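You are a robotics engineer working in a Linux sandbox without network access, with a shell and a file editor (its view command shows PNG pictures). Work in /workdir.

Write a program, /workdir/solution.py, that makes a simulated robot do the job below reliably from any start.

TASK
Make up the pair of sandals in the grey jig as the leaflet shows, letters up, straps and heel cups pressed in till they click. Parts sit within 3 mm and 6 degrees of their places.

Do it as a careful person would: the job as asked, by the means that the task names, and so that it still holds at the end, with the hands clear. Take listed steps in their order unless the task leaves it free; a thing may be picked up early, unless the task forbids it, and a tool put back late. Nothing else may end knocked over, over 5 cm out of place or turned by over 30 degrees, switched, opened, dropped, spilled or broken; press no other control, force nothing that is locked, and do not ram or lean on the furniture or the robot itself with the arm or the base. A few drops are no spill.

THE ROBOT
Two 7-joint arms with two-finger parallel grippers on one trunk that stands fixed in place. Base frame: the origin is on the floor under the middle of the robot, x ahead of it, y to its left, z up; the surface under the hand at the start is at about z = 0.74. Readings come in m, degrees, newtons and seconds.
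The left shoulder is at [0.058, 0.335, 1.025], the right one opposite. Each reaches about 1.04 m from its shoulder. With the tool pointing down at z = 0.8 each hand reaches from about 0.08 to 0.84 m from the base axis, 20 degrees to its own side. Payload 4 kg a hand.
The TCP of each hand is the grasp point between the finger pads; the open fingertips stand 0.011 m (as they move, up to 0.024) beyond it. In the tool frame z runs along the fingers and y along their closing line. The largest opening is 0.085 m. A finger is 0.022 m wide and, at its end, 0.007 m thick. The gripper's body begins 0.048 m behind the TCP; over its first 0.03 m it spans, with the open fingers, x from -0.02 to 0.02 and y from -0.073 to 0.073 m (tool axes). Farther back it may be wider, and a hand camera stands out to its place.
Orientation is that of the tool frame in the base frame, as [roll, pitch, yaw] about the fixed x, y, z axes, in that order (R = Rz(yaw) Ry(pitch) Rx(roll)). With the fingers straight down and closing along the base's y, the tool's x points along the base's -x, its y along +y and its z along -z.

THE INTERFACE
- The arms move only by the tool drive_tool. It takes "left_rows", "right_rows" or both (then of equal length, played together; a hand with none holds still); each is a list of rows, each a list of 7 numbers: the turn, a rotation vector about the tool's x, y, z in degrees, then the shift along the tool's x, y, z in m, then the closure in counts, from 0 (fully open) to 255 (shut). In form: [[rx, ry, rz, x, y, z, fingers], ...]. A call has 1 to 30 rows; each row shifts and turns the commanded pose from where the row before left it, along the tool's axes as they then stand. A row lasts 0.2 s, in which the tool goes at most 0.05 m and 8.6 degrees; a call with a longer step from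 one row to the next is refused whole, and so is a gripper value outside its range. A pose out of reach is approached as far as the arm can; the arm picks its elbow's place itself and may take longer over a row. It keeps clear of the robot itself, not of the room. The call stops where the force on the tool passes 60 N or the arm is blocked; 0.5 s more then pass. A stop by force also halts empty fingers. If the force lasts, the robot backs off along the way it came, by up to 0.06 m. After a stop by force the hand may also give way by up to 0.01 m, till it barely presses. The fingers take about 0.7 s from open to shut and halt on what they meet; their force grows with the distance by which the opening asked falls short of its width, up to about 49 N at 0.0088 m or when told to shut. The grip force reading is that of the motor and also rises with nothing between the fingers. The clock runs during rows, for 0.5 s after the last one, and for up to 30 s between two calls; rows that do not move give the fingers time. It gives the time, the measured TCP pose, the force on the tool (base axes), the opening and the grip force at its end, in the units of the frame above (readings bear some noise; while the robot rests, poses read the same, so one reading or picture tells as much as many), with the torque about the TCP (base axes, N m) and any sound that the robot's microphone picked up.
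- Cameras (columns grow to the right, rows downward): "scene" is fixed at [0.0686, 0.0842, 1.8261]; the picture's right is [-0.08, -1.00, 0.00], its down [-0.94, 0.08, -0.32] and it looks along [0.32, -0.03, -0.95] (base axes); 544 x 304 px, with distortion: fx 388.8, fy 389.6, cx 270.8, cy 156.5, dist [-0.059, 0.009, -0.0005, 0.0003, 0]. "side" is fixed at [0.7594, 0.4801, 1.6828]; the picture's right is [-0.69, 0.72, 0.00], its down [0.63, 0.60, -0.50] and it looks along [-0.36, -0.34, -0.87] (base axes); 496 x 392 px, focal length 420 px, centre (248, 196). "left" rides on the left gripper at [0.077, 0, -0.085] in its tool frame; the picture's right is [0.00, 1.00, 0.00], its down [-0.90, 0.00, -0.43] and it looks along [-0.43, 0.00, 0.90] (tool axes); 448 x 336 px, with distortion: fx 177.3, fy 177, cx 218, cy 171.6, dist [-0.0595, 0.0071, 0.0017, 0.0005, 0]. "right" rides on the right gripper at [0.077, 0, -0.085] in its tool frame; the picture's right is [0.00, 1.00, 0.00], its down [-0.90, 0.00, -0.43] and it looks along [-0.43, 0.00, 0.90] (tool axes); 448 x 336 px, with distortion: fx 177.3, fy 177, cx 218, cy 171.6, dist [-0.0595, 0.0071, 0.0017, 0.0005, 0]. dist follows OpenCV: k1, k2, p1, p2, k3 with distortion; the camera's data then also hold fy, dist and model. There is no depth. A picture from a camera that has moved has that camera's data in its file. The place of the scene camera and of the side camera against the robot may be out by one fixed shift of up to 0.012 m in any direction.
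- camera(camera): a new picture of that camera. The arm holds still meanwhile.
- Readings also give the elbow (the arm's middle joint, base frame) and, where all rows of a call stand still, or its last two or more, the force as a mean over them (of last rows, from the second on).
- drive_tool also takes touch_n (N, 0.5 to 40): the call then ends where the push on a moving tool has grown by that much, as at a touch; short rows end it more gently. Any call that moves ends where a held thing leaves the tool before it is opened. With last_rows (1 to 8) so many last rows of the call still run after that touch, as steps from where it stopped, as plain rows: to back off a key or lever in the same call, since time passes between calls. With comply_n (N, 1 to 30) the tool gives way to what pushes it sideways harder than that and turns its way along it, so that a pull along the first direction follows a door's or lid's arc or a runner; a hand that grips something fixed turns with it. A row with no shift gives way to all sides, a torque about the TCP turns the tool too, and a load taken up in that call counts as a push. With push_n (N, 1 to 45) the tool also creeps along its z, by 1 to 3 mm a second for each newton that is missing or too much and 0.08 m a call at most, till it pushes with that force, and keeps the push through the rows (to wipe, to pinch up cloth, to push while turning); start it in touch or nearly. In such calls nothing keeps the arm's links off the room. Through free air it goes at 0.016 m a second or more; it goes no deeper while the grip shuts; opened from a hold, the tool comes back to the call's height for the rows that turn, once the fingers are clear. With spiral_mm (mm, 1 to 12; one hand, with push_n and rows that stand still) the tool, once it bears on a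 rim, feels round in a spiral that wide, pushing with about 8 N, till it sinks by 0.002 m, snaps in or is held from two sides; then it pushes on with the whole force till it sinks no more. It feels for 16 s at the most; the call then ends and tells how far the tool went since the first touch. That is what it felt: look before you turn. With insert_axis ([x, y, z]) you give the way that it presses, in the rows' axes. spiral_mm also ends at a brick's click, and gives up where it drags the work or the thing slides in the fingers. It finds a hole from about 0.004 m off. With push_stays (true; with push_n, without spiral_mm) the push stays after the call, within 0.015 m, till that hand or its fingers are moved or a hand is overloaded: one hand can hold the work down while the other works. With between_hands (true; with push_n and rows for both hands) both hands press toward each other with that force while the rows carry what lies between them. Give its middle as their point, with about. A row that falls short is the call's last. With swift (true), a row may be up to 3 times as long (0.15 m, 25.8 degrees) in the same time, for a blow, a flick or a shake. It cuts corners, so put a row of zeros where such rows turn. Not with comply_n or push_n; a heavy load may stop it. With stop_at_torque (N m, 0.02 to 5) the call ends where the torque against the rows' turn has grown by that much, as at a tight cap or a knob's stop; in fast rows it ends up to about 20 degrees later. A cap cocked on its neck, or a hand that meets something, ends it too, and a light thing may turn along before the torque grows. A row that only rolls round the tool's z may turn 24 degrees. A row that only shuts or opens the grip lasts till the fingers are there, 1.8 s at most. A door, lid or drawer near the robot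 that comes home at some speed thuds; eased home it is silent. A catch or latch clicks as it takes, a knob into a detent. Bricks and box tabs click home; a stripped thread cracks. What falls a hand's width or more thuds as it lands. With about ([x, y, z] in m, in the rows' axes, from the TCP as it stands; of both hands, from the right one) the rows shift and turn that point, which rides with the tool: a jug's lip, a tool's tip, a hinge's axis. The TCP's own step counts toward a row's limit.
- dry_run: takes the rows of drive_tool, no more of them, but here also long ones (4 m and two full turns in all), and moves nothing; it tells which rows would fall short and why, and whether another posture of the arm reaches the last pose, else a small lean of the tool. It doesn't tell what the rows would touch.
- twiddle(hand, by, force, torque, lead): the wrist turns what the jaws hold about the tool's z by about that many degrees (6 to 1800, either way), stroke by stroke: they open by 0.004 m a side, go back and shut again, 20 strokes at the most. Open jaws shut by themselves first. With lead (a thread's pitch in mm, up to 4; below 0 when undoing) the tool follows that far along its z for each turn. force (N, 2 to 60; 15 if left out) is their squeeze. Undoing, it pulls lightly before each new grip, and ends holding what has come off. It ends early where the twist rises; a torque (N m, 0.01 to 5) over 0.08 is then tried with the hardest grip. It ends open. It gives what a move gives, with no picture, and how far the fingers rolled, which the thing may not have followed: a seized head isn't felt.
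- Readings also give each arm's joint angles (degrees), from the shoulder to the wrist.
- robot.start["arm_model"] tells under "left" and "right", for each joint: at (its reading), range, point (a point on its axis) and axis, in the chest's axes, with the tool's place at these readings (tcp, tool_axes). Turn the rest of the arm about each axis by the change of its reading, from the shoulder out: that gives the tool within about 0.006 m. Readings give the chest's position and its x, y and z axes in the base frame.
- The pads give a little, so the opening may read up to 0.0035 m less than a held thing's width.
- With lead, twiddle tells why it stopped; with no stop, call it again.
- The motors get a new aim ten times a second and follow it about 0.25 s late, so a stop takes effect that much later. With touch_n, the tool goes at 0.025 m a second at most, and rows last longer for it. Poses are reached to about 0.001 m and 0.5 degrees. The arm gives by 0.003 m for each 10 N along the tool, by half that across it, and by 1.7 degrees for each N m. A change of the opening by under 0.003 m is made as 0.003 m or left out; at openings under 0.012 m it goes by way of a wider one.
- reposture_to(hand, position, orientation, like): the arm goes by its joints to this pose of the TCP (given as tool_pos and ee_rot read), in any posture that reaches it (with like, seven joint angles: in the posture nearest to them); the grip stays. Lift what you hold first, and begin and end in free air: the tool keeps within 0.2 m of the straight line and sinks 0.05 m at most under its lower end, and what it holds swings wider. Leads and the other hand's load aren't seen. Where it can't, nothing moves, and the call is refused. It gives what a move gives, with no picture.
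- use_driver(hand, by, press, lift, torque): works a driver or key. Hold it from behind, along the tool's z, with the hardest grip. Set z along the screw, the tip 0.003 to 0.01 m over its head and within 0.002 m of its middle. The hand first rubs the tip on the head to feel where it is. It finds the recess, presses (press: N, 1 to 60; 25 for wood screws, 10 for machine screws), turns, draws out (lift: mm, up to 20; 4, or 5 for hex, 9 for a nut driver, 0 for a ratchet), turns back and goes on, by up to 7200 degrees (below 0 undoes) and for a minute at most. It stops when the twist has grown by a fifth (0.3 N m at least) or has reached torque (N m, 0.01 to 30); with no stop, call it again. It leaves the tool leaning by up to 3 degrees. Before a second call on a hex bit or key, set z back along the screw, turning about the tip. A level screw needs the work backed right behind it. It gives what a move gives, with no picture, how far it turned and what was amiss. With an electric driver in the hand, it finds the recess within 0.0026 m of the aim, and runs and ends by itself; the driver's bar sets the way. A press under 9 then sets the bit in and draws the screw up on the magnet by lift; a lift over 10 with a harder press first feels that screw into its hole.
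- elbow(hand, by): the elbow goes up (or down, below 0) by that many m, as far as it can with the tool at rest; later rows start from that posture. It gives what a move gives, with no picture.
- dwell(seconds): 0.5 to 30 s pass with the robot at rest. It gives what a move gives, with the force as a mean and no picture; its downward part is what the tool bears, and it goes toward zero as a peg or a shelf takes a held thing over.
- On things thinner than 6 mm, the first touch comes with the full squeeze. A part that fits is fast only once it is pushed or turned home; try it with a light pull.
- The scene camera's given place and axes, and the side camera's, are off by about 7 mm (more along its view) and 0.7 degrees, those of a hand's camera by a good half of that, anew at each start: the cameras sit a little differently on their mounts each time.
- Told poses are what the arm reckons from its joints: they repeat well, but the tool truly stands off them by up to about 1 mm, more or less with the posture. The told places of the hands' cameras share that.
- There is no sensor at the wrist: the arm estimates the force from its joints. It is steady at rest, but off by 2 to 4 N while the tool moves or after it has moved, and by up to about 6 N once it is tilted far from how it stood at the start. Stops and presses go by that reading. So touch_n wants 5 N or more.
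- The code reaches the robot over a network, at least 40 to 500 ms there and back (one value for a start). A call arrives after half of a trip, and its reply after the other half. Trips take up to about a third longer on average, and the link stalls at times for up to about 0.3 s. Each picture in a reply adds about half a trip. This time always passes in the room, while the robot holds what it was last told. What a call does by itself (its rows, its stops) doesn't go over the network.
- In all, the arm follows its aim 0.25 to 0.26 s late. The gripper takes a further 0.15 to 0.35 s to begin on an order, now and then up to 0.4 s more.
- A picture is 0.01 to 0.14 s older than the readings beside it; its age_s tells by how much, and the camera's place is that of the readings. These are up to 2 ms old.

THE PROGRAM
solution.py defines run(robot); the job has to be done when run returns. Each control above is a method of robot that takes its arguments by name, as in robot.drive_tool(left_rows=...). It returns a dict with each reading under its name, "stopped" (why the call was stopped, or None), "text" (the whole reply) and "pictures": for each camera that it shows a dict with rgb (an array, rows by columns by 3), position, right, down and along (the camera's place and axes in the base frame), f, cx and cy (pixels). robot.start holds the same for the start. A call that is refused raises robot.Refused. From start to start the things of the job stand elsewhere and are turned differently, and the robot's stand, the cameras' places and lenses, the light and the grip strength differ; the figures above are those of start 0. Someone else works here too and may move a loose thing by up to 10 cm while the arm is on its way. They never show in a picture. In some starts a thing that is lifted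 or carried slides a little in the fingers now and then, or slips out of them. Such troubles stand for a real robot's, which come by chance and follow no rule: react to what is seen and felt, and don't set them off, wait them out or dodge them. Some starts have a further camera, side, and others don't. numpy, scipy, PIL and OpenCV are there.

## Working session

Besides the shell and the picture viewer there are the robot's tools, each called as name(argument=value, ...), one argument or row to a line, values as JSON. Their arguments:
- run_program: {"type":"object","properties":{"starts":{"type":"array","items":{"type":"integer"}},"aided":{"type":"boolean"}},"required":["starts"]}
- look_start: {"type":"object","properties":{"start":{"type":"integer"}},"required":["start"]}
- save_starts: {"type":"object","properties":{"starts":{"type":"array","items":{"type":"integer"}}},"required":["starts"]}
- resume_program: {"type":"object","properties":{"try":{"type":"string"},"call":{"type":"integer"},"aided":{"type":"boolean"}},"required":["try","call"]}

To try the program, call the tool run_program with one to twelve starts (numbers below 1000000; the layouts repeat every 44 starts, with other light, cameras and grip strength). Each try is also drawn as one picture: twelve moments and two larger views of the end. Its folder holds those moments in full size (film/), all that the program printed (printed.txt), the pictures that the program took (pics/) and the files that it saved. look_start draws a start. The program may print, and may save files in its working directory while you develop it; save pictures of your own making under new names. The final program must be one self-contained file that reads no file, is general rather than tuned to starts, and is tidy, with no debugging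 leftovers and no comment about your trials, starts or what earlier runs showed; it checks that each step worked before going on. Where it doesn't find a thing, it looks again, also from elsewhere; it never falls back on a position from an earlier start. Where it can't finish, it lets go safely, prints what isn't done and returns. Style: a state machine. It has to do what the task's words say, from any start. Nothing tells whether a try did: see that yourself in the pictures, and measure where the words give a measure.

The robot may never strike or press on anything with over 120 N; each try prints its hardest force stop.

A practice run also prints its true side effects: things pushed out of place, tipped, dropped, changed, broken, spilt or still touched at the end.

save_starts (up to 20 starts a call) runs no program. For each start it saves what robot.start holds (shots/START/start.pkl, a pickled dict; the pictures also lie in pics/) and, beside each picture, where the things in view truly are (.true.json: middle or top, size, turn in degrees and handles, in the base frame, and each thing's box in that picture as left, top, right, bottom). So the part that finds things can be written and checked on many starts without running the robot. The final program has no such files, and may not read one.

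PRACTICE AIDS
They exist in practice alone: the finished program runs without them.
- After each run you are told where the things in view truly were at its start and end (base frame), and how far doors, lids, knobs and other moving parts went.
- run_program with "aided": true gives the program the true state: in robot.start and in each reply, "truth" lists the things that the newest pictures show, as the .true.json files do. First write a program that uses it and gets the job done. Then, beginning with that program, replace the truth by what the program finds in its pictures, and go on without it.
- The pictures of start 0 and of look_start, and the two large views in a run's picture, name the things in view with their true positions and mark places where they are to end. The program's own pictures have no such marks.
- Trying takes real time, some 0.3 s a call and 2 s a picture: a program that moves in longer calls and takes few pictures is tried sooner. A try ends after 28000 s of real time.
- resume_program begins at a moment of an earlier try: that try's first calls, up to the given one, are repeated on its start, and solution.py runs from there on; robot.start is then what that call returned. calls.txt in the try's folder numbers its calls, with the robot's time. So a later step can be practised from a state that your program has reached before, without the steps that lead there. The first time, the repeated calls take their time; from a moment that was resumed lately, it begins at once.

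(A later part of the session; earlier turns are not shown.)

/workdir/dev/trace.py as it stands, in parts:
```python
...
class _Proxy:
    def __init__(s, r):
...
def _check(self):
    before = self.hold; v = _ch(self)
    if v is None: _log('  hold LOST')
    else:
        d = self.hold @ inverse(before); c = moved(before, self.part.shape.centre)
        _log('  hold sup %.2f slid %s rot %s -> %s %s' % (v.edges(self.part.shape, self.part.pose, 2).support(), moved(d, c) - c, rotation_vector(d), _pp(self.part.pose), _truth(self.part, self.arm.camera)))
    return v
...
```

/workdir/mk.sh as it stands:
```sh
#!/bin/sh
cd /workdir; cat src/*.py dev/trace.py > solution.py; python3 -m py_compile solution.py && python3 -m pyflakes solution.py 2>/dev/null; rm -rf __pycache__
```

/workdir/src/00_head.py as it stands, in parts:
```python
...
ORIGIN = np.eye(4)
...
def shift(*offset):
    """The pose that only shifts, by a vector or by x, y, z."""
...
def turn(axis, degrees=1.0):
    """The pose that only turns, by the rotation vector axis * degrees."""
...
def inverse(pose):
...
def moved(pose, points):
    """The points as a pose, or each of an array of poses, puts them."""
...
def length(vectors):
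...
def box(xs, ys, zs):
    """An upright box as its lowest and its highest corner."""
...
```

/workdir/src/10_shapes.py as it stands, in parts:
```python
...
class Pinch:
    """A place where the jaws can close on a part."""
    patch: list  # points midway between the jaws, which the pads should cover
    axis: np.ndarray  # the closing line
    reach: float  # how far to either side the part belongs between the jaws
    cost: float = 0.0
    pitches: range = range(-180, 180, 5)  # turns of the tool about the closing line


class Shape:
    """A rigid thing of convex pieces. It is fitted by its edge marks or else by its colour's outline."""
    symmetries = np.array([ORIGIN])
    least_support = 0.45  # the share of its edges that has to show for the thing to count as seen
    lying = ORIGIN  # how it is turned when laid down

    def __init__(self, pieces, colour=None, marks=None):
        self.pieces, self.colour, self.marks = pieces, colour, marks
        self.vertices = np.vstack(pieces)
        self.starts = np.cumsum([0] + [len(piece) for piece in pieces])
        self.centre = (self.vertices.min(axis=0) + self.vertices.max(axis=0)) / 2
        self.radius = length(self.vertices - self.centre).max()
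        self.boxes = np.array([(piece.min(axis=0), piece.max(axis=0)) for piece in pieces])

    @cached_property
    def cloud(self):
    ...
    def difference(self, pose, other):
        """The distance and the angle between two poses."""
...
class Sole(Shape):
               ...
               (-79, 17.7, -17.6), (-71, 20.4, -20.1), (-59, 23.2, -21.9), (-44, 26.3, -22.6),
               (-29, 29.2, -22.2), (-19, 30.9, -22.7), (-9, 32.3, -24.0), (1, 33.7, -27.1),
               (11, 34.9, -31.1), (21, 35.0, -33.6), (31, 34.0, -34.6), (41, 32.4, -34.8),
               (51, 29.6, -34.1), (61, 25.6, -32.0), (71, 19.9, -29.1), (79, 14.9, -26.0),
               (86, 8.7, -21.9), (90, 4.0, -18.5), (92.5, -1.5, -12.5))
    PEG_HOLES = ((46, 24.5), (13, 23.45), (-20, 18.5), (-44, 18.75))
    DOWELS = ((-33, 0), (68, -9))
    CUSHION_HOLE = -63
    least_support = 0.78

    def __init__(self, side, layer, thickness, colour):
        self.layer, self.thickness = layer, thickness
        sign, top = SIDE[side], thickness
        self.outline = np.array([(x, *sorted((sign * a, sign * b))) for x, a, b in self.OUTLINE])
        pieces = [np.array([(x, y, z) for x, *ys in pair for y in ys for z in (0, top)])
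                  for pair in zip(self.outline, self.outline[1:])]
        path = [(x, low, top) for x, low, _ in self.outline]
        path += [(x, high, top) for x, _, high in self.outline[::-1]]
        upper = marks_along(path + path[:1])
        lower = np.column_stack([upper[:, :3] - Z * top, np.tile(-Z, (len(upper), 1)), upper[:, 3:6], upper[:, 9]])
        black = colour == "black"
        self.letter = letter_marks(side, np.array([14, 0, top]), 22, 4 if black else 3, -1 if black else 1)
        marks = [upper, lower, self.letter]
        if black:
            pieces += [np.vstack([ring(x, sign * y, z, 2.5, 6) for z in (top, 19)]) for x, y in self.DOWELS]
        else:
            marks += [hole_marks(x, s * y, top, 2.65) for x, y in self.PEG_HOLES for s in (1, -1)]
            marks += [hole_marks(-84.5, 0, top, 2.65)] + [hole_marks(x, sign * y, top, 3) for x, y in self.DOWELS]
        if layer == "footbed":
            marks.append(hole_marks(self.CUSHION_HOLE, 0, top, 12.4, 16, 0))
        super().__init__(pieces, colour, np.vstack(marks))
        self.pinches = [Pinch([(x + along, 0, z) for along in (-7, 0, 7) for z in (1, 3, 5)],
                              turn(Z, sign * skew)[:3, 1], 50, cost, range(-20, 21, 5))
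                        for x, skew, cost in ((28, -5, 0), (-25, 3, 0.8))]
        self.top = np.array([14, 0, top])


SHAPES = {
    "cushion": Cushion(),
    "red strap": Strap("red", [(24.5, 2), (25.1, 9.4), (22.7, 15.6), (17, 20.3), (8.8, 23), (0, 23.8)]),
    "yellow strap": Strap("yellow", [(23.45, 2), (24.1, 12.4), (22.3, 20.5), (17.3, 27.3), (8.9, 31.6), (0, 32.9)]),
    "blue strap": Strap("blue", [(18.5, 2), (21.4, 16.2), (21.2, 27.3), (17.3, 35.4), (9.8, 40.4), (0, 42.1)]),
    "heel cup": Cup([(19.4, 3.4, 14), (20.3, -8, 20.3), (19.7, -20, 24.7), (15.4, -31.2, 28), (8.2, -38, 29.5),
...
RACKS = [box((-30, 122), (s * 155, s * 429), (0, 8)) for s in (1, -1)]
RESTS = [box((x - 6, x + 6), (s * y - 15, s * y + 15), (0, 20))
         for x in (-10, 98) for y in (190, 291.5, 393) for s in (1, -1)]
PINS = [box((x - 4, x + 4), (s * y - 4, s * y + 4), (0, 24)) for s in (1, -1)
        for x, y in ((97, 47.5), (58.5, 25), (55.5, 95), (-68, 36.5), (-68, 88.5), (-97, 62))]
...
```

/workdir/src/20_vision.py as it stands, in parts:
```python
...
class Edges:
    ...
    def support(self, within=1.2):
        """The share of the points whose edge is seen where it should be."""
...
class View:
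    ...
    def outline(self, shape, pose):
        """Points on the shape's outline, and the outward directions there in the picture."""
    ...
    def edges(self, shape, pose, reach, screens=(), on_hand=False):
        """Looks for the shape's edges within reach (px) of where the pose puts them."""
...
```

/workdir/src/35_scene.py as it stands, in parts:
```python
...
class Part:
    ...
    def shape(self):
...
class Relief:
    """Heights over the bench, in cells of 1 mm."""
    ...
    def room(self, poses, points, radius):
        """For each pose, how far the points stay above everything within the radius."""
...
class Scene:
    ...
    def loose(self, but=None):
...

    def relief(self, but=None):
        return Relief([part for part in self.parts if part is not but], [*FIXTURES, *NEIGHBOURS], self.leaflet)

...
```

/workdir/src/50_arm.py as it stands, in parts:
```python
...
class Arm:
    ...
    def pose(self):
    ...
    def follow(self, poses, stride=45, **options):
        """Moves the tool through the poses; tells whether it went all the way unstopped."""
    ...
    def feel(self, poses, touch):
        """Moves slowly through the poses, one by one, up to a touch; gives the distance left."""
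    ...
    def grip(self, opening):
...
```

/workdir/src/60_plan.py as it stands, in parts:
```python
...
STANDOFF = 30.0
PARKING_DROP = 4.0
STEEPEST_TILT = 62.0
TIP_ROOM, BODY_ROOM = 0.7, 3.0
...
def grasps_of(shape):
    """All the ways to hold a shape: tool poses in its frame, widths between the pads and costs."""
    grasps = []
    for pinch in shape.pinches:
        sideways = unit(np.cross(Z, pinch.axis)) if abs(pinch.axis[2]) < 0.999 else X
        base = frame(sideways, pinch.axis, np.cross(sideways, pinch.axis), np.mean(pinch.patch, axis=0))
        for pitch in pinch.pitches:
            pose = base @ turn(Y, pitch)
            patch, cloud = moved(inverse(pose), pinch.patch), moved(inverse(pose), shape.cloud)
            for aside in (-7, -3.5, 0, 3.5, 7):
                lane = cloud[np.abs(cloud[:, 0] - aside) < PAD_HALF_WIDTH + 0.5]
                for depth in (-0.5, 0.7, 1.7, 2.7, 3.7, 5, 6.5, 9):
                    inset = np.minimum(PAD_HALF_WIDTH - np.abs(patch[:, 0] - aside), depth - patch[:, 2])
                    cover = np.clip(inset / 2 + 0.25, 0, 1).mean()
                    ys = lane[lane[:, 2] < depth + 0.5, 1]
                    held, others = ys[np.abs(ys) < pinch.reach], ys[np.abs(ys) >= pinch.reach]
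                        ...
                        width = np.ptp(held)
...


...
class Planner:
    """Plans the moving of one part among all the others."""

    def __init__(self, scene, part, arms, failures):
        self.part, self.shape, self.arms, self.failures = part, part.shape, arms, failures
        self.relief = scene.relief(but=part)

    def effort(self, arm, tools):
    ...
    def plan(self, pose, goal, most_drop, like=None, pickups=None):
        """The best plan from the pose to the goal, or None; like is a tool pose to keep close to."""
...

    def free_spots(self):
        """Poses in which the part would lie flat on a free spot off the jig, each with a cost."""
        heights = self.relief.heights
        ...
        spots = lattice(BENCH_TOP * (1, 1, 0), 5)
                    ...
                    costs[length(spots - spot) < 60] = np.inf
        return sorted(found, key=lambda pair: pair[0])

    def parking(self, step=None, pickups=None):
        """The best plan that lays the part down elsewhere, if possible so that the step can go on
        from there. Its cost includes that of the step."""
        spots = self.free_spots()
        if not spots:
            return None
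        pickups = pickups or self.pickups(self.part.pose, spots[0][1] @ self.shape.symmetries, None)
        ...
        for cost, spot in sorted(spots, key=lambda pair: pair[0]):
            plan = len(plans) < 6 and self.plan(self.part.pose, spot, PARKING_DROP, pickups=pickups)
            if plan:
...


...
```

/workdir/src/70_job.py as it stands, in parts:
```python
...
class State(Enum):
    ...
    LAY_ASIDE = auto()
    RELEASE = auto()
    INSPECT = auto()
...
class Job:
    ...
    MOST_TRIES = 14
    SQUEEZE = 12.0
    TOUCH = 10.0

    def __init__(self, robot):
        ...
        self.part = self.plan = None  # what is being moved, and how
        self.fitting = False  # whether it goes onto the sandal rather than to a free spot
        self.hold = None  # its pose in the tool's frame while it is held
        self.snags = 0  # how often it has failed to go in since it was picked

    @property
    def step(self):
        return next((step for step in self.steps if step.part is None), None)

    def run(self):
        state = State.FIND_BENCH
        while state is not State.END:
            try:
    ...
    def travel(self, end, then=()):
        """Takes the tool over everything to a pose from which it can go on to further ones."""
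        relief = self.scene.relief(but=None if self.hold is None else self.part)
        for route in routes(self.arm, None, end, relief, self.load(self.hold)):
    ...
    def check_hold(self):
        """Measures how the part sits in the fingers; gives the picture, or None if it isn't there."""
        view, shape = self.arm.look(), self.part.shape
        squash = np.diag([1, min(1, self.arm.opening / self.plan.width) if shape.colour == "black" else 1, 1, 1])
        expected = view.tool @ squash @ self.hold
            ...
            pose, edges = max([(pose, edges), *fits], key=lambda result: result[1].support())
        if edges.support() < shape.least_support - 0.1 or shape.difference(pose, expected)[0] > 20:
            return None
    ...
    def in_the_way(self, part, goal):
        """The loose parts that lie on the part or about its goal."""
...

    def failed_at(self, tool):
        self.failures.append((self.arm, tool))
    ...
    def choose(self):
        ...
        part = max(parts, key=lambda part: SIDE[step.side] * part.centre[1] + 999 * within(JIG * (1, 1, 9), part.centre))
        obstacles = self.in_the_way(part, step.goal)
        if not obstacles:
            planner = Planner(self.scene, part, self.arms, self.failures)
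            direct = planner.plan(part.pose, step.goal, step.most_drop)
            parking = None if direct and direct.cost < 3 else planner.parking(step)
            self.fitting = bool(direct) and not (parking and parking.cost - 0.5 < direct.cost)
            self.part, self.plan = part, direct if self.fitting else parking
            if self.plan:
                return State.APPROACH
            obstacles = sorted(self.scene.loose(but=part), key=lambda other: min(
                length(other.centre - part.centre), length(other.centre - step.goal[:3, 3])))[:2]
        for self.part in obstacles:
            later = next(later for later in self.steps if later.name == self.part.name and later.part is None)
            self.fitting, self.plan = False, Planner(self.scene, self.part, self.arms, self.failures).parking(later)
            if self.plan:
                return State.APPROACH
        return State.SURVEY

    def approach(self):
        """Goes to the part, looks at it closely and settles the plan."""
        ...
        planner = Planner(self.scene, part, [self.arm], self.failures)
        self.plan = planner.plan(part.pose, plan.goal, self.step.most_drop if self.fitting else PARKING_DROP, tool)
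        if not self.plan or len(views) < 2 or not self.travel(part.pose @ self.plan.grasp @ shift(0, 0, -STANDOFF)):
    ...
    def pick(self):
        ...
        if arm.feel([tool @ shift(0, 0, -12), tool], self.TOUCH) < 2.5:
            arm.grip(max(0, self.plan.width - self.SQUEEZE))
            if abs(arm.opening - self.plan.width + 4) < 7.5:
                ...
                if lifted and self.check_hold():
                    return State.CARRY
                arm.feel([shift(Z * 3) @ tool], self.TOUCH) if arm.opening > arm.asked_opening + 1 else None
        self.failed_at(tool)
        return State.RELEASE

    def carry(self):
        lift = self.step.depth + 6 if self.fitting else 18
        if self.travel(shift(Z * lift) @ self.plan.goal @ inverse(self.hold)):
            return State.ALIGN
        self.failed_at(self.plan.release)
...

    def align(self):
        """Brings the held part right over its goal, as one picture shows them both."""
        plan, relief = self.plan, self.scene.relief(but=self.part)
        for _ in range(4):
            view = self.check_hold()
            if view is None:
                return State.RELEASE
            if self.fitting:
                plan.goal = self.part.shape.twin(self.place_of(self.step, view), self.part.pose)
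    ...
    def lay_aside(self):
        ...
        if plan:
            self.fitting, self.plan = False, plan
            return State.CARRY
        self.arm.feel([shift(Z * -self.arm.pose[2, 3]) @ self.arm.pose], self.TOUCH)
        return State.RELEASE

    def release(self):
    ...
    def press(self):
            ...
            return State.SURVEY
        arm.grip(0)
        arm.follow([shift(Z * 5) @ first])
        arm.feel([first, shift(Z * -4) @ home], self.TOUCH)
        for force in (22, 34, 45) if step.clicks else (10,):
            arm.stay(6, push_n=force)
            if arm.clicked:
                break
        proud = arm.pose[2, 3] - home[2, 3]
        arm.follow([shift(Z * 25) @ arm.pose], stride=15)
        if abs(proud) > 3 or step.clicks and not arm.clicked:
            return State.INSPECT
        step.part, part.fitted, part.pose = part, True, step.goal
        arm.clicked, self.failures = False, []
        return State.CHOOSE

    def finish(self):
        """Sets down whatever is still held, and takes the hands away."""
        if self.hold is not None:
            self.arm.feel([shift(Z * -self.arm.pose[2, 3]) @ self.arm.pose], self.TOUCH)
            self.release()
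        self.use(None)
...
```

```bash
cd /workdir; cat > tools/ed.py <<'EOF'
def sub(f, a, b):
    p='/workdir/'+(f if '/' in f else 'src/'+f); s=open(p).read()
    assert s.count(a)==1, (f, s.count(a), a[:70])
    open(p,'w').write(s.replace(a,b))
def between(f, a, z, b):
    p='/workdir/'+(f if '/' in f else 'src/'+f); s=open(p).read()
    assert s.count(a)==1, (f, s.count(a), a[:70])
    i=s.index(a); j=s.index(z,i+1) if z else len(s)
    open(p,'w').write(s[:i]+b+s[j:])
EOF
cd tools; python3 - <<'EOF'
from ed import *
sub('10_shapes.py','''    patch: list  # points midway between the jaws, which the pads should cover''','''    patch: list  # points that the pads should cover''')
sub('10_shapes.py','''    pitches: range = range(-180, 180, 5)  # turns of the tool about the closing line
''','''    pitches: range = range(-180, 180, 5)  # turns of the tool about the closing line
    asides: tuple = (-7, -3.5, 0, 3.5, 7)  # shifts of the tool across the fingers
''')
sub('10_shapes.py','''    lying = ORIGIN  # how it is turned when laid down
''','''    lying = ORIGIN  # how it is turned when laid down
    parking_drop = 4.0  # how far it may fall then
    squeezed = 1.0  # the share of its width that a full grip leaves
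''')
between('10_shapes.py','''        self.pinches = [Pinch([(x + along, 0, z)''','''        self.top = np.array([14''','''        self.squeezed = 0.5 if black else 1.0
        self.pinches = [self.pinch(x, sign * skew, roll, cost + abs(roll) / 12)
                        for x, skew, cost in ((28, -5, 0), (-25, 3, 0.8), (-48, 4, 1.3), (46, -9, 1.3))
                        for roll in (0, 4, -4, 9, -9, 16, -16, 24, -24)]
''')
sub('10_shapes.py','''        self.top = np.array([14, 0, top])
''','''        self.top = np.array([14, 0, top])

    def pinch(self, x, skew, roll, cost):
        """A pinch across the sole. If it is rolled, its patch is on the edge nearer the fingertips."""
        edge = np.interp(x, self.outline[:, 0], self.outline[:, 2 if roll > 0 else 1])
        patch = moved(shift(x, 0, 0) @ turn(Z, skew), [(along, edge, z) for along in (-7, 0, 7) for z in (1, 3, 5)])
        return Pinch(patch, (turn(Z, skew) @ turn(X, roll))[:3, 1], 90, cost, range(-20, 21, 5), (0,))
''')
sub('10_shapes.py','''    least_support = 0.78
''','''    least_support = 0.78
    parking_drop = 20.0
''')
sub('10_shapes.py','''RESTS = [box((x - 6, x + 6), (s * y - 15, s * y + 15), (0, 20))
         for x in (-10, 98) for y in (190, 291.5, 393) for s in (1, -1)]
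''','''REST_ROWS = [s * y for y in (190, 291.5, 393) for s in (1, -1)]
RESTS = [box((x - 6, x + 6), (y - 15, y + 15), (0, 20)) for x in (-10, 98) for y in REST_ROWS]
''')
sub('60_plan.py','PARKING_DROP = 4.0\n','')
sub('60_plan.py','for aside in (-7, -3.5, 0, 3.5, 7):','for aside in pinch.asides:')
sub('60_plan.py','''    def __init__(self, scene, part, arms, failures):
        self.part, self.shape, self.arms, self.failures = part, part.shape, arms, failures
        self.relief = scene.relief(but=part)
''','''    def __init__(self, scene, part, arms, failures, without=None):
        self.part, self.shape, self.arms, self.failures = part, part.shape, arms, failures
        self.relief = scene.relief(part, without)
''')
sub('60_plan.py','''    def free_spots(self):
''','''    def free_rests(self):
        """Poses in which a sole would lie on a free pair of rests, each with a cost."""
        spots = [shift(50, y, 20) for y in REST_ROWS]
        return [(length(spot[:3, 3] - self.part.centre) / 900, spot) for spot in spots
                if self.relief.room(spot, self.shape.cloud, 6) > -0.5]

    def free_spots(self):
''')
between('60_plan.py','''        return sorted(found, key=lambda pair: pair[0])''','''        if not spots:''','''        return sorted(found, key=lambda pair: pair[0])

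    def parking(self, step=None, pickups=None, away=0):
        """The best plan that lays the part down at least that far away, if possible so that the
        step can go on from there. Its cost includes that of the step."""
        spots = self.free_rests() if isinstance(self.shape, Sole) else self.free_spots()
        spots = [(cost, spot) for cost, spot in spots if self.shape.difference(spot, self.part.pose)[0] > away]
''')
sub('60_plan.py','spot, PARKING_DROP, pickups','spot, self.shape.parking_drop, pickups')
sub('35_scene.py','''    def relief(self, but=None):
        return Relief([part for part in self.parts if part is not but]''','''    def relief(self, *but):
        return Relief([part for part in self.parts if part not in but]''')
f='70_job.py'
sub(f,'relief(but=None if self.hold is None else self.part)','relief(None if self.hold is None else self.part)')
sub(f,'relief(but=self.part)','relief(self.part)')
sub(f,'    SQUEEZE = 12.0\n','')
sub(f,'else PARKING_DROP, tool)','else part.shape.parking_drop, tool)')
sub(f,'''        squash = np.diag([1, min(1, self.arm.opening / self.plan.width) if shape.colour == "black" else 1, 1, 1])''','''        squash = np.diag([1, shape.squeezed, 1, 1])''')
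between(f,'''        obstacles = self.in_the_way(part, step.goal)''','''    def approach''','''        obstacles = self.in_the_way(part, step.goal)
        if not obstacles:
            self.part, self.plan = part, self.plan_step(part)
            if self.plan:
                return State.APPROACH
            obstacles = (other for other in self.scene.loose(but=part)
                         if min(length(other.centre - [part.centre, step.goal[:3, 3]])) < 150
                         and self.plan_step(part, without=other))
        for self.part in obstacles:
            later = next(later for later in self.steps if later.name == self.part.name and later.part is None)
            self.plan = Planner(self.scene, self.part, self.arms, self.failures).parking(later, away=60)
            if self.plan:
                return State.APPROACH
        return State.SURVEY

''')
sub(f,'''    def failed_at(self, tool):''','''    def plan_step(self, part, without=None):
        """The plan that fits the part or, where that is easier, first lays it down afresh."""
        planner = Planner(self.scene, part, self.arms, self.failures, without)
        direct = planner.plan(part.pose, self.step.goal, self.step.most_drop)
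        parking = None if direct and direct.cost < 3 else planner.parking(self.step)
        return parking if parking and (not direct or parking.cost - 0.5 < direct.cost) else direct

    def failed_at(self, tool):''')
sub(f,'''        self.fitting = False  # whether it goes onto the sandal rather than to a free spot
''','')
sub(f,'''    def run(self):
        state''','''    @property
    def fitting(self):
        """Whether the plan takes the part onto the sandal rather than to a free spot."""
        return length((self.plan.goal - self.step.goal)[:3, 3]) < 10

    def run(self):
        state''')
sub(f,'self.fitting, self.plan = False, plan','self.plan = plan')
between(f,'''            arm.grip(max(0, self.plan.width - self.SQUEEZE))''','''    def align''','''            arm.grip(0)
            if abs(arm.opening - self.plan.width * self.part.shape.squeezed + 3) < 7:
                self.hold, self.snags = inverse(arm.pose) @ self.part.pose, 0
                if arm.follow([shift(Z * 25) @ arm.pose], stride=8) and self.check_hold():
                    return State.CARRY
                if arm.holds:
                    arm.feel([shift(Z * 3) @ tool], self.TOUCH)
        self.failed_at(tool)
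        return State.RELEASE

    def carry(self):
        lift = self.step.depth + 6 if self.fitting else self.plan.drop + 16
        if self.travel(shift(Z * lift) @ self.plan.goal @ inverse(self.hold)):
            return State.ALIGN
        if not self.arm.holds:
            return State.RELEASE
        self.failed_at(self.plan.release)
        return State.LAY_ASIDE

''')
sub(f,'''            if view is None:
                return State.RELEASE
''','''            if view is None:
                return State.SET_DOWN
''')
sub(f,'''            return State.CARRY
        self.arm.feel([shift(Z * -self.arm.pose[2, 3]) @ self.arm.pose], self.TOUCH)
        return State.RELEASE
''','''            return State.CARRY
        return State.SET_DOWN

    def set_down(self):
        """Lowers what may be in the fingers onto whatever is under it."""
        if self.arm.holds:
            self.arm.feel([shift(Z * -self.arm.pose[2, 3]) @ self.arm.pose], self.TOUCH)
        return State.RELEASE
''')
sub(f,'''            self.arm.feel([shift(Z * -self.arm.pose[2, 3]) @ self.arm.pose], self.TOUCH)
            self.release()''','''            self.set_down()
            self.release()''')
sub(f,'    RELEASE = auto()','    SET_DOWN = auto()\n    RELEASE = auto()')
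sub(f,'''        if edges.support() < shape.least_support - 0.1 or shape.difference(pose, expected)[0] > 20:''','''        if edges.support() < shape.least_support - 0.1 or shape.difference(pose, expected)[0] > 20 or not self.arm.holds:''')
sub('50_arm.py','''    @property
    def resting_pose''','''    @property
    def holds(self):
        return self.asked_opening == 0 and self.opening > 0.4

    @property
    def resting_pose''')
sub('dev/trace.py',"v.edges(self.part.shape, self.part.pose, 2).support()","v.edges(self.part.shape, v.tool @ np.diag([1, self.part.shape.squeezed, 1, 1]) @ self.hold, 2).support()")
EOF
export OMP_NUM_THREADS=1 OPENBLAS_NUM_THREADS=1; (timeout 500 python3 t11.py 40 12 > /tmp/o1 2>&1) & (timeout 500 python3 t11.py 4 43 > /tmp/o2 2>&1); wait; cat /tmp/o1 /tmp/o2 | grep -v "FIT.* c0\.[0-7]"; cd ..; ./mk.sh
```

```text
== 40 [ 172. -244.  450.  256.]
   PARK[-148.   27.] cushio r c0.4 w24+12 d-0.0 8/28>0/45 4s
   PARK[ 50. 393.] left f l c2.4 w55+12 d-0.0 16/3>6/2 2s
   FIT red st l c3.4 w8+12 d9.1 34/-25>55/-3 3s
   FIT red st r c2.5 w56+12 d5.6 36/161>54/0 0s
   FIT yellow l c1.1 w54+12 d1.1 19/-83>49/-180 1s
   FIT yellow l c2.7 w7+12 d6.2 40/-106>50/178 0s
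   State.FINISH None
== 12 [ 182. -198.  450.  296.]
   PARK[ 46. 214.] red st l c3.0 w56+12 d-0.0 23/-173>20/-90 2s
   FIT right  r c1.8 w55+12 d-0.0 20/-1>5/-2 0s
   FIT cushio l c0.9 w24+12 d6.4 8/-143>0/-149 0s
   FIT cushio r c0.8 w24+12 d6.4 2/7>0/15 0s
   FIT red st l c2.3 w56+12 d6.7 49/-90>40/180 0s
   FIT red st r c2.8 w56+12 d9.8 29/30>59/0 0s
   FIT yellow l c2.2 w54+12 d-0.0 34/-26>54/0 0s
   FIT yellow r c2.0 w54+12 d3.7 35/171>54/180 0s
   State.FINISH None
== 4 [ 166. -310.  450.  196.]
   PARK[ 46. 204.] yellow l c3.0 w54+12 d0.2 20/-171>25/-90 3s
   FIT red st l c2.5 w56+12 d9.1 40/-149>49/0 1s
   PARK[  41. -229.] red st r c4.0 w5+12 d0.2 0/-168>0/10 2s
   FIT red st r c2.3 w56+12 d6.7 49/90>40/-180 0s
   FIT yellow l c1.9 w53+12 d0.1 49/-90>40/-180 0s
   PARK[  35. -235.] yellow r c3.9 w7+12 d-0.0 4/10>5/62 2s
   FIT yellow r c1.9 w54+12 d-0.0 35/59>54/-180 0s
   State.FINISH None
== 43 [ 192. -180.  450.  340.]
   PARK[-113.  184.] yellow l c3.2 w54+12 d-0.0 17/-164>5/-90 2s
   PARK[-148.   52.] cushio l c0.4 w24+12 d-0.0 0/-106>0/-135 3s
   PARK[ 50. 393.] left f l c2.9 w56+12 d-0.0 10/2>10/2 1s
   FIT cushio r c1.1 w24+12 d6.7 9/22>10/45 0s
   PARK[ 34. 229.] red st l c4.0 w5+12 d0.2 0/-153>0/-40 2s
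   FIT red st l c2.3 w56+12 d6.7 49/-120>40/-180 0s
   State.SURVEY red strap of the right sandal
```

run_program(
  starts=[39,28,40,1],
  aided=true,
)

```text
start 39: the program ran to its end; ended at 1059 s after 930 calls; force stops 0; side effects: none; picture: runs/012_start39/film.png
truly, at the start (base frame, m): left sandal outsole middle [0.635, 0.1, 0.77], turned 0.0 degrees; left sandal midsole middle [0.633, 0.195, 0.763], turned 0.0 degrees; left sandal footbed middle [0.635, 0.304, 0.764], turned 0.0 degrees; orange heel cushion middle [0.499, 0.378, 0.745], turned -58.0 degrees; right sandal outsole middle [0.635, -0.28, 0.77], turned 0.0 degrees; right sandal midsole middle [0.626, -0.369, 0.763], turned -2.0 degrees; right sandal footbed middle [0.635, -0.484, 0.764], turned 0.0 degrees; orange heel cushion middle [0.416, -0.543, 0.745], turned 170.0 degrees; red strap middle [0.445, -0.036, 0.747], turned -23.0 degrees; yellow strap middle [0.417, 0.358, 0.747], turned -70.0 degrees; blue strap middle [0.473, 0.188, 0.775], turned -90.0 degrees; green heel cup middle [0.473, 0.255, 0.768], turned -90.0 degrees; red strap middle [0.437, -0.298, 0.764], turned -147.0 degrees; yellow strap middle [0.404, -0.171, 0.747], turned 176.0 degrees; blue strap middle [0.473, -0.372, 0.775], turned -90.0 degrees; green heel cup middle [0.473, -0.435, 0.768], turned -90.0 degrees
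truly, at the end (base frame, m): left sandal outsole middle [0.585, -0.028, 0.762], turned 0.0 degrees; left sandal midsole middle [0.585, -0.027, 0.761], turned 0.0 degrees; left sandal footbed middle [0.585, -0.028, 0.768], turned 0.0 degrees; orange heel cushion middle [0.522, -0.029, 0.77], turned -80.0 degrees; right sandal outsole middle [0.585, -0.151, 0.762], turned 0.0 degrees; right sandal midsole middle [0.585, -0.151, 0.761], turned 0.0 degrees; right sandal footbed middle [0.585, -0.151, 0.768], turned -1.0 degrees; orange heel cushion middle [0.522, -0.148, 0.773], turned -155.0 degrees; red strap middle [0.445, -0.036, 0.747], turned -23.0 degrees; yellow strap middle [0.417, 0.358, 0.747], turned -70.0 degrees; blue strap middle [0.473, 0.188, 0.775], turned -90.0 degrees; green heel cup middle [0.473, 0.255, 0.768], turned -90.0 degrees; red strap middle [0.437, -0.298, 0.764], turned -147.0 degrees; yellow strap middle [0.404, -0.171, 0.747], turned 176.0 degrees; blue strap middle [0.473, -0.372, 0.775], turned -90.0 degrees; green heel cup middle [0.473, -0.435, 0.768], turned -90.0 degrees
Not done: cushion of the right sandal
Not done: red strap of the left sandal
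Not done: red strap of the right sandal
Not done: yellow strap of the left sandal
Not done: yellow strap of the right sandal
Not done: blue strap of the left sandal
Not done: blue strap of the right sandal
Not done: heel cup of the left sandal
Not done: heel cup of the right sandal
calls 930 pics 193 time 1059.1 cpu 98 tries [7, 2, 2, 2, 2, 2, 2, 14, 0, 0, 0, 0, 0, 0, 0, 0]

start 28: the program ran to its end; ended at 906 s after 875 calls; force stops 0; side effects: none; picture: runs/012_start28/film.png
truly, at the start (base frame, m): left sandal outsole middle [0.685, 0.1, 0.77], turned 0.0 degrees; left sandal midsole middle [0.685, 0.202, 0.763], turned 0.0 degrees; left sandal footbed middle [0.685, 0.304, 0.764], turned 0.0 degrees; orange heel cushion middle [0.471, 0.286, 0.745], turned -119.0 degrees; right sandal outsole middle [0.685, -0.28, 0.77], turned 0.0 degrees; right sandal midsole middle [0.685, -0.382, 0.763], turned 0.0 degrees; right sandal footbed middle [0.684, -0.476, 0.764], turned 4.0 degrees; orange heel cushion middle [0.568, -0.276, 0.751], turned 82.0 degrees; red strap middle [0.517, -0.029, 0.756], turned 9.0 degrees; yellow strap middle [0.738, 0.389, 0.747], turned -29.0 degrees; blue strap middle [0.523, 0.188, 0.775], turned -90.0 degrees; green heel cup middle [0.571, 0.387, 0.764], turned 38.0 degrees; red strap middle [0.476, -0.258, 0.753], turned 162.0 degrees; yellow strap middle [0.482, -0.203, 0.747], turned -14.0 degrees; blue strap middle [0.523, -0.372, 0.775], turned -90.0 degrees; green heel cup middle [0.523, -0.435, 0.768], turned -90.0 degrees
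truly, at the end (base frame, m): left sandal outsole middle [0.635, -0.027, 0.762], turned 1.0 degrees; left sandal midsole middle [0.685, 0.202, 0.763], turned 0.0 degrees; left sandal footbed middle [0.685, 0.304, 0.764], turned 0.0 degrees; orange heel cushion middle [0.471, 0.286, 0.745], turned -119.0 degrees; right sandal outsole middle [0.684, -0.281, 0.77], turned -1.0 degrees; right sandal midsole middle [0.685, -0.382, 0.763], turned 0.0 degrees; right sandal footbed middle [0.684, -0.476, 0.764], turned 4.0 degrees; orange heel cushion middle [0.568, -0.276, 0.751], turned 82.0 degrees; red strap middle [0.522, 0.093, 0.762], turned 55.0 degrees; yellow strap middle [0.738, 0.389, 0.747], turned -29.0 degrees; blue strap middle [0.523, 0.188, 0.775], turned -90.0 degrees; green heel cup middle [0.571, 0.387, 0.764], turned 38.0 degrees; red strap middle [0.476, -0.258, 0.753], turned 162.0 degrees; yellow strap middle [0.482, -0.203, 0.747], turned -14.0 degrees; blue strap middle [0.523, -0.372, 0.775], turned -90.0 degrees; green heel cup middle [0.523, -0.435, 0.768], turned -90.0 degrees
Not done: outsole of the right sandal
Not done: midsole of the left sandal
Not done: midsole of the right sandal
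Not done: footbed of the left sandal
Not done: footbed of the right sandal
Not done: cushion of the left sandal
Not done: cushion of the right sandal
Not done: red strap of the left sandal
Not done: red strap of the right sandal
Not done: yellow strap of the left sandal
Not done: yellow strap of the right sandal
Not done: blue strap of the left sandal
Not done: blue strap of the right sandal
Not done: heel cup of the left sandal
Not done: heel cup of the right sandal
calls 875 pics 224 time 905.5 cpu 78 tries [5, 14, 0, 0, 0, 0, 0, 0, 0, 0, 0, 0, 0, 0, 0, 0]

start 40: the program ran to its end; ended at 1412 s after 1366 calls; force stops 0; side effects: none; picture: runs/012_start40/film.png
truly, at the start (base frame, m): left sandal outsole middle [0.685, 0.2, 0.77], turned 0.0 degrees; left sandal midsole middle [0.685, 0.288, 0.763], turned 0.0 degrees; left sandal footbed middle [0.683, 0.391, 0.763], turned -1.0 degrees; orange heel cushion middle [0.528, 0.41, 0.76], turned 163.0 degrees; right sandal outsole middle [0.685, -0.18, 0.77], turned 0.0 degrees; right sandal midsole middle [0.684, -0.281, 0.763], turned -6.0 degrees; right sandal footbed middle [0.684, -0.38, 0.764], turned -2.0 degrees; orange heel cushion middle [0.582, -0.017, 0.759], turned -88.0 degrees; red strap middle [0.514, 0.484, 0.747], turned 163.0 degrees; yellow strap middle [0.549, 0.162, 0.756], turned 118.0 degrees; blue strap middle [0.523, 0.288, 0.775], turned -90.0 degrees; green heel cup middle [0.523, 0.355, 0.768], turned -90.0 degrees; red strap middle [0.466, -0.156, 0.747], turned -25.0 degrees; yellow strap middle [0.493, -0.026, 0.747], turned -102.0 degrees; blue strap middle [0.523, -0.272, 0.775], turned -90.0 degrees; green heel cup middle [0.523, -0.335, 0.768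], turned -90.0 degrees
truly, at the end (base frame, m): left sandal outsole middle [0.635, 0.072, 0.762], turned 0.0 degrees; left sandal midsole middle [0.636, 0.072, 0.761], turned 0.0 degrees; left sandal footbed middle [0.636, 0.072, 0.768], turned 0.0 degrees; orange heel cushion middle [0.573, 0.071, 0.769], turned 136.0 degrees; right sandal outsole middle [0.636, -0.052, 0.762], turned 0.0 degrees; right sandal midsole middle [0.636, -0.053, 0.761], turned 0.0 degrees; right sandal footbed middle [0.636, -0.052, 0.768], turned 0.0 degrees; orange heel cushion middle [0.573, -0.053, 0.769], turned -42.0 degrees; red strap middle [0.681, 0.072, 0.776], turned 180.0 degrees; yellow strap middle [0.648, 0.072, 0.781], turned 0.0 degrees; blue strap middle [0.615, 0.072, 0.785], turned 0.0 degrees; green heel cup middle [0.571, 0.071, 0.778], turned 1.0 degrees; red strap middle [0.682, -0.052, 0.776], turned -180.0 degrees; yellow strap middle [0.649, -0.052, 0.781], turned -179.0 degrees; blue strap middle [0.616, -0.052, 0.785], turned 180.0 degrees; green heel cup middle [0.572, -0.052, 0.778], turned -1.0 degrees
calls 1366 pics 289 time 1412.1 cpu 153 tries [3, 9, 2, 2, 4, 2, 4, 4, 3, 2, 3, 2, 2, 2, 2, 2]

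start 1: the program ran to its end; ended at 790 s after 721 calls; force stops 0; side effects: none; picture: runs/012_start1/film.png
truly, at the start (base frame, m): left sandal outsole middle [0.585, 0.1, 0.77], turned 0.0 degrees; left sandal midsole middle [0.585, 0.202, 0.763], turned 0.0 degrees; left sandal footbed middle [0.577, 0.301, 0.764], turned -5.0 degrees; orange heel cushion middle [0.445, 0.375, 0.745], turned 98.0 degrees; right sandal outsole middle [0.585, -0.28, 0.77], turned 0.0 degrees; right sandal midsole middle [0.585, -0.382, 0.763], turned 0.0 degrees; right sandal footbed middle [0.58, -0.487, 0.764], turned -5.0 degrees; orange heel cushion middle [0.36, -0.476, 0.745], turned 70.0 degrees; red strap middle [0.39, 0.049, 0.747], turned 53.0 degrees; yellow strap middle [0.353, 0.209, 0.747], turned 156.0 degrees; blue strap middle [0.423, 0.188, 0.775], turned -90.0 degrees; green heel cup middle [0.423, 0.255, 0.768], turned -90.0 degrees; red strap middle [0.358, -0.067, 0.747], turned 177.0 degrees; yellow strap middle [0.389, -0.164, 0.747], turned 73.0 degrees; blue strap middle [0.423, -0.372, 0.775], turned -90.0 degrees; green heel cup middle [0.423, -0.435, 0.768], turned -90.0 degrees
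truly, at the end (base frame, m): left sandal outsole middle [0.535, -0.028, 0.762], turned 0.0 degrees; left sandal midsole middle [0.585, 0.202, 0.763], turned 0.0 degrees; left sandal footbed middle [0.577, 0.301, 0.764], turned -5.0 degrees; orange heel cushion middle [0.445, 0.375, 0.745], turned 98.0 degrees; right sandal outsole middle [0.535, -0.152, 0.762], turned 0.0 degrees; right sandal midsole middle [0.585, -0.382, 0.763], turned 0.0 degrees; right sandal footbed middle [0.58, -0.487, 0.764], turned -5.0 degrees; orange heel cushion middle [0.36, -0.476, 0.745], turned 70.0 degrees; red strap middle [0.39, 0.049, 0.747], turned 53.0 degrees; yellow strap middle [0.353, 0.209, 0.747], turned 156.0 degrees; blue strap middle [0.423, 0.188, 0.775], turned -90.0 degrees; green heel cup middle [0.423, 0.255, 0.768], turned -90.0 degrees; red strap middle [0.358, -0.067, 0.747], turned 177.0 degrees; yellow strap middle [0.389, -0.164, 0.747], turned 73.0 degrees; blue strap middle [0.423, -0.372, 0.775], turned -90.0 degrees; green heel cup middle [0.423, -0.435, 0.768], turned -90.0 degrees
Not done: outsole of the right sandal
Not done: midsole of the left sandal
Not done: midsole of the right sandal
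Not done: footbed of the left sandal
Not done: footbed of the right sandal
Not done: cushion of the left sandal
Not done: cushion of the right sandal
Not done: red strap of the left sandal
Not done: red strap of the right sandal
Not done: yellow strap of the left sandal
Not done: yellow strap of the right sandal
Not done: blue strap of the left sandal
Not done: blue strap of the right sandal
Not done: heel cup of the left sandal
Not done: heel cup of the right sandal
calls 721 pics 183 time 790.0 cpu 77 tries [2, 14, 0, 0, 0, 0, 0, 0, 0, 0, 0, 0, 0, 0, 0, 0]
```

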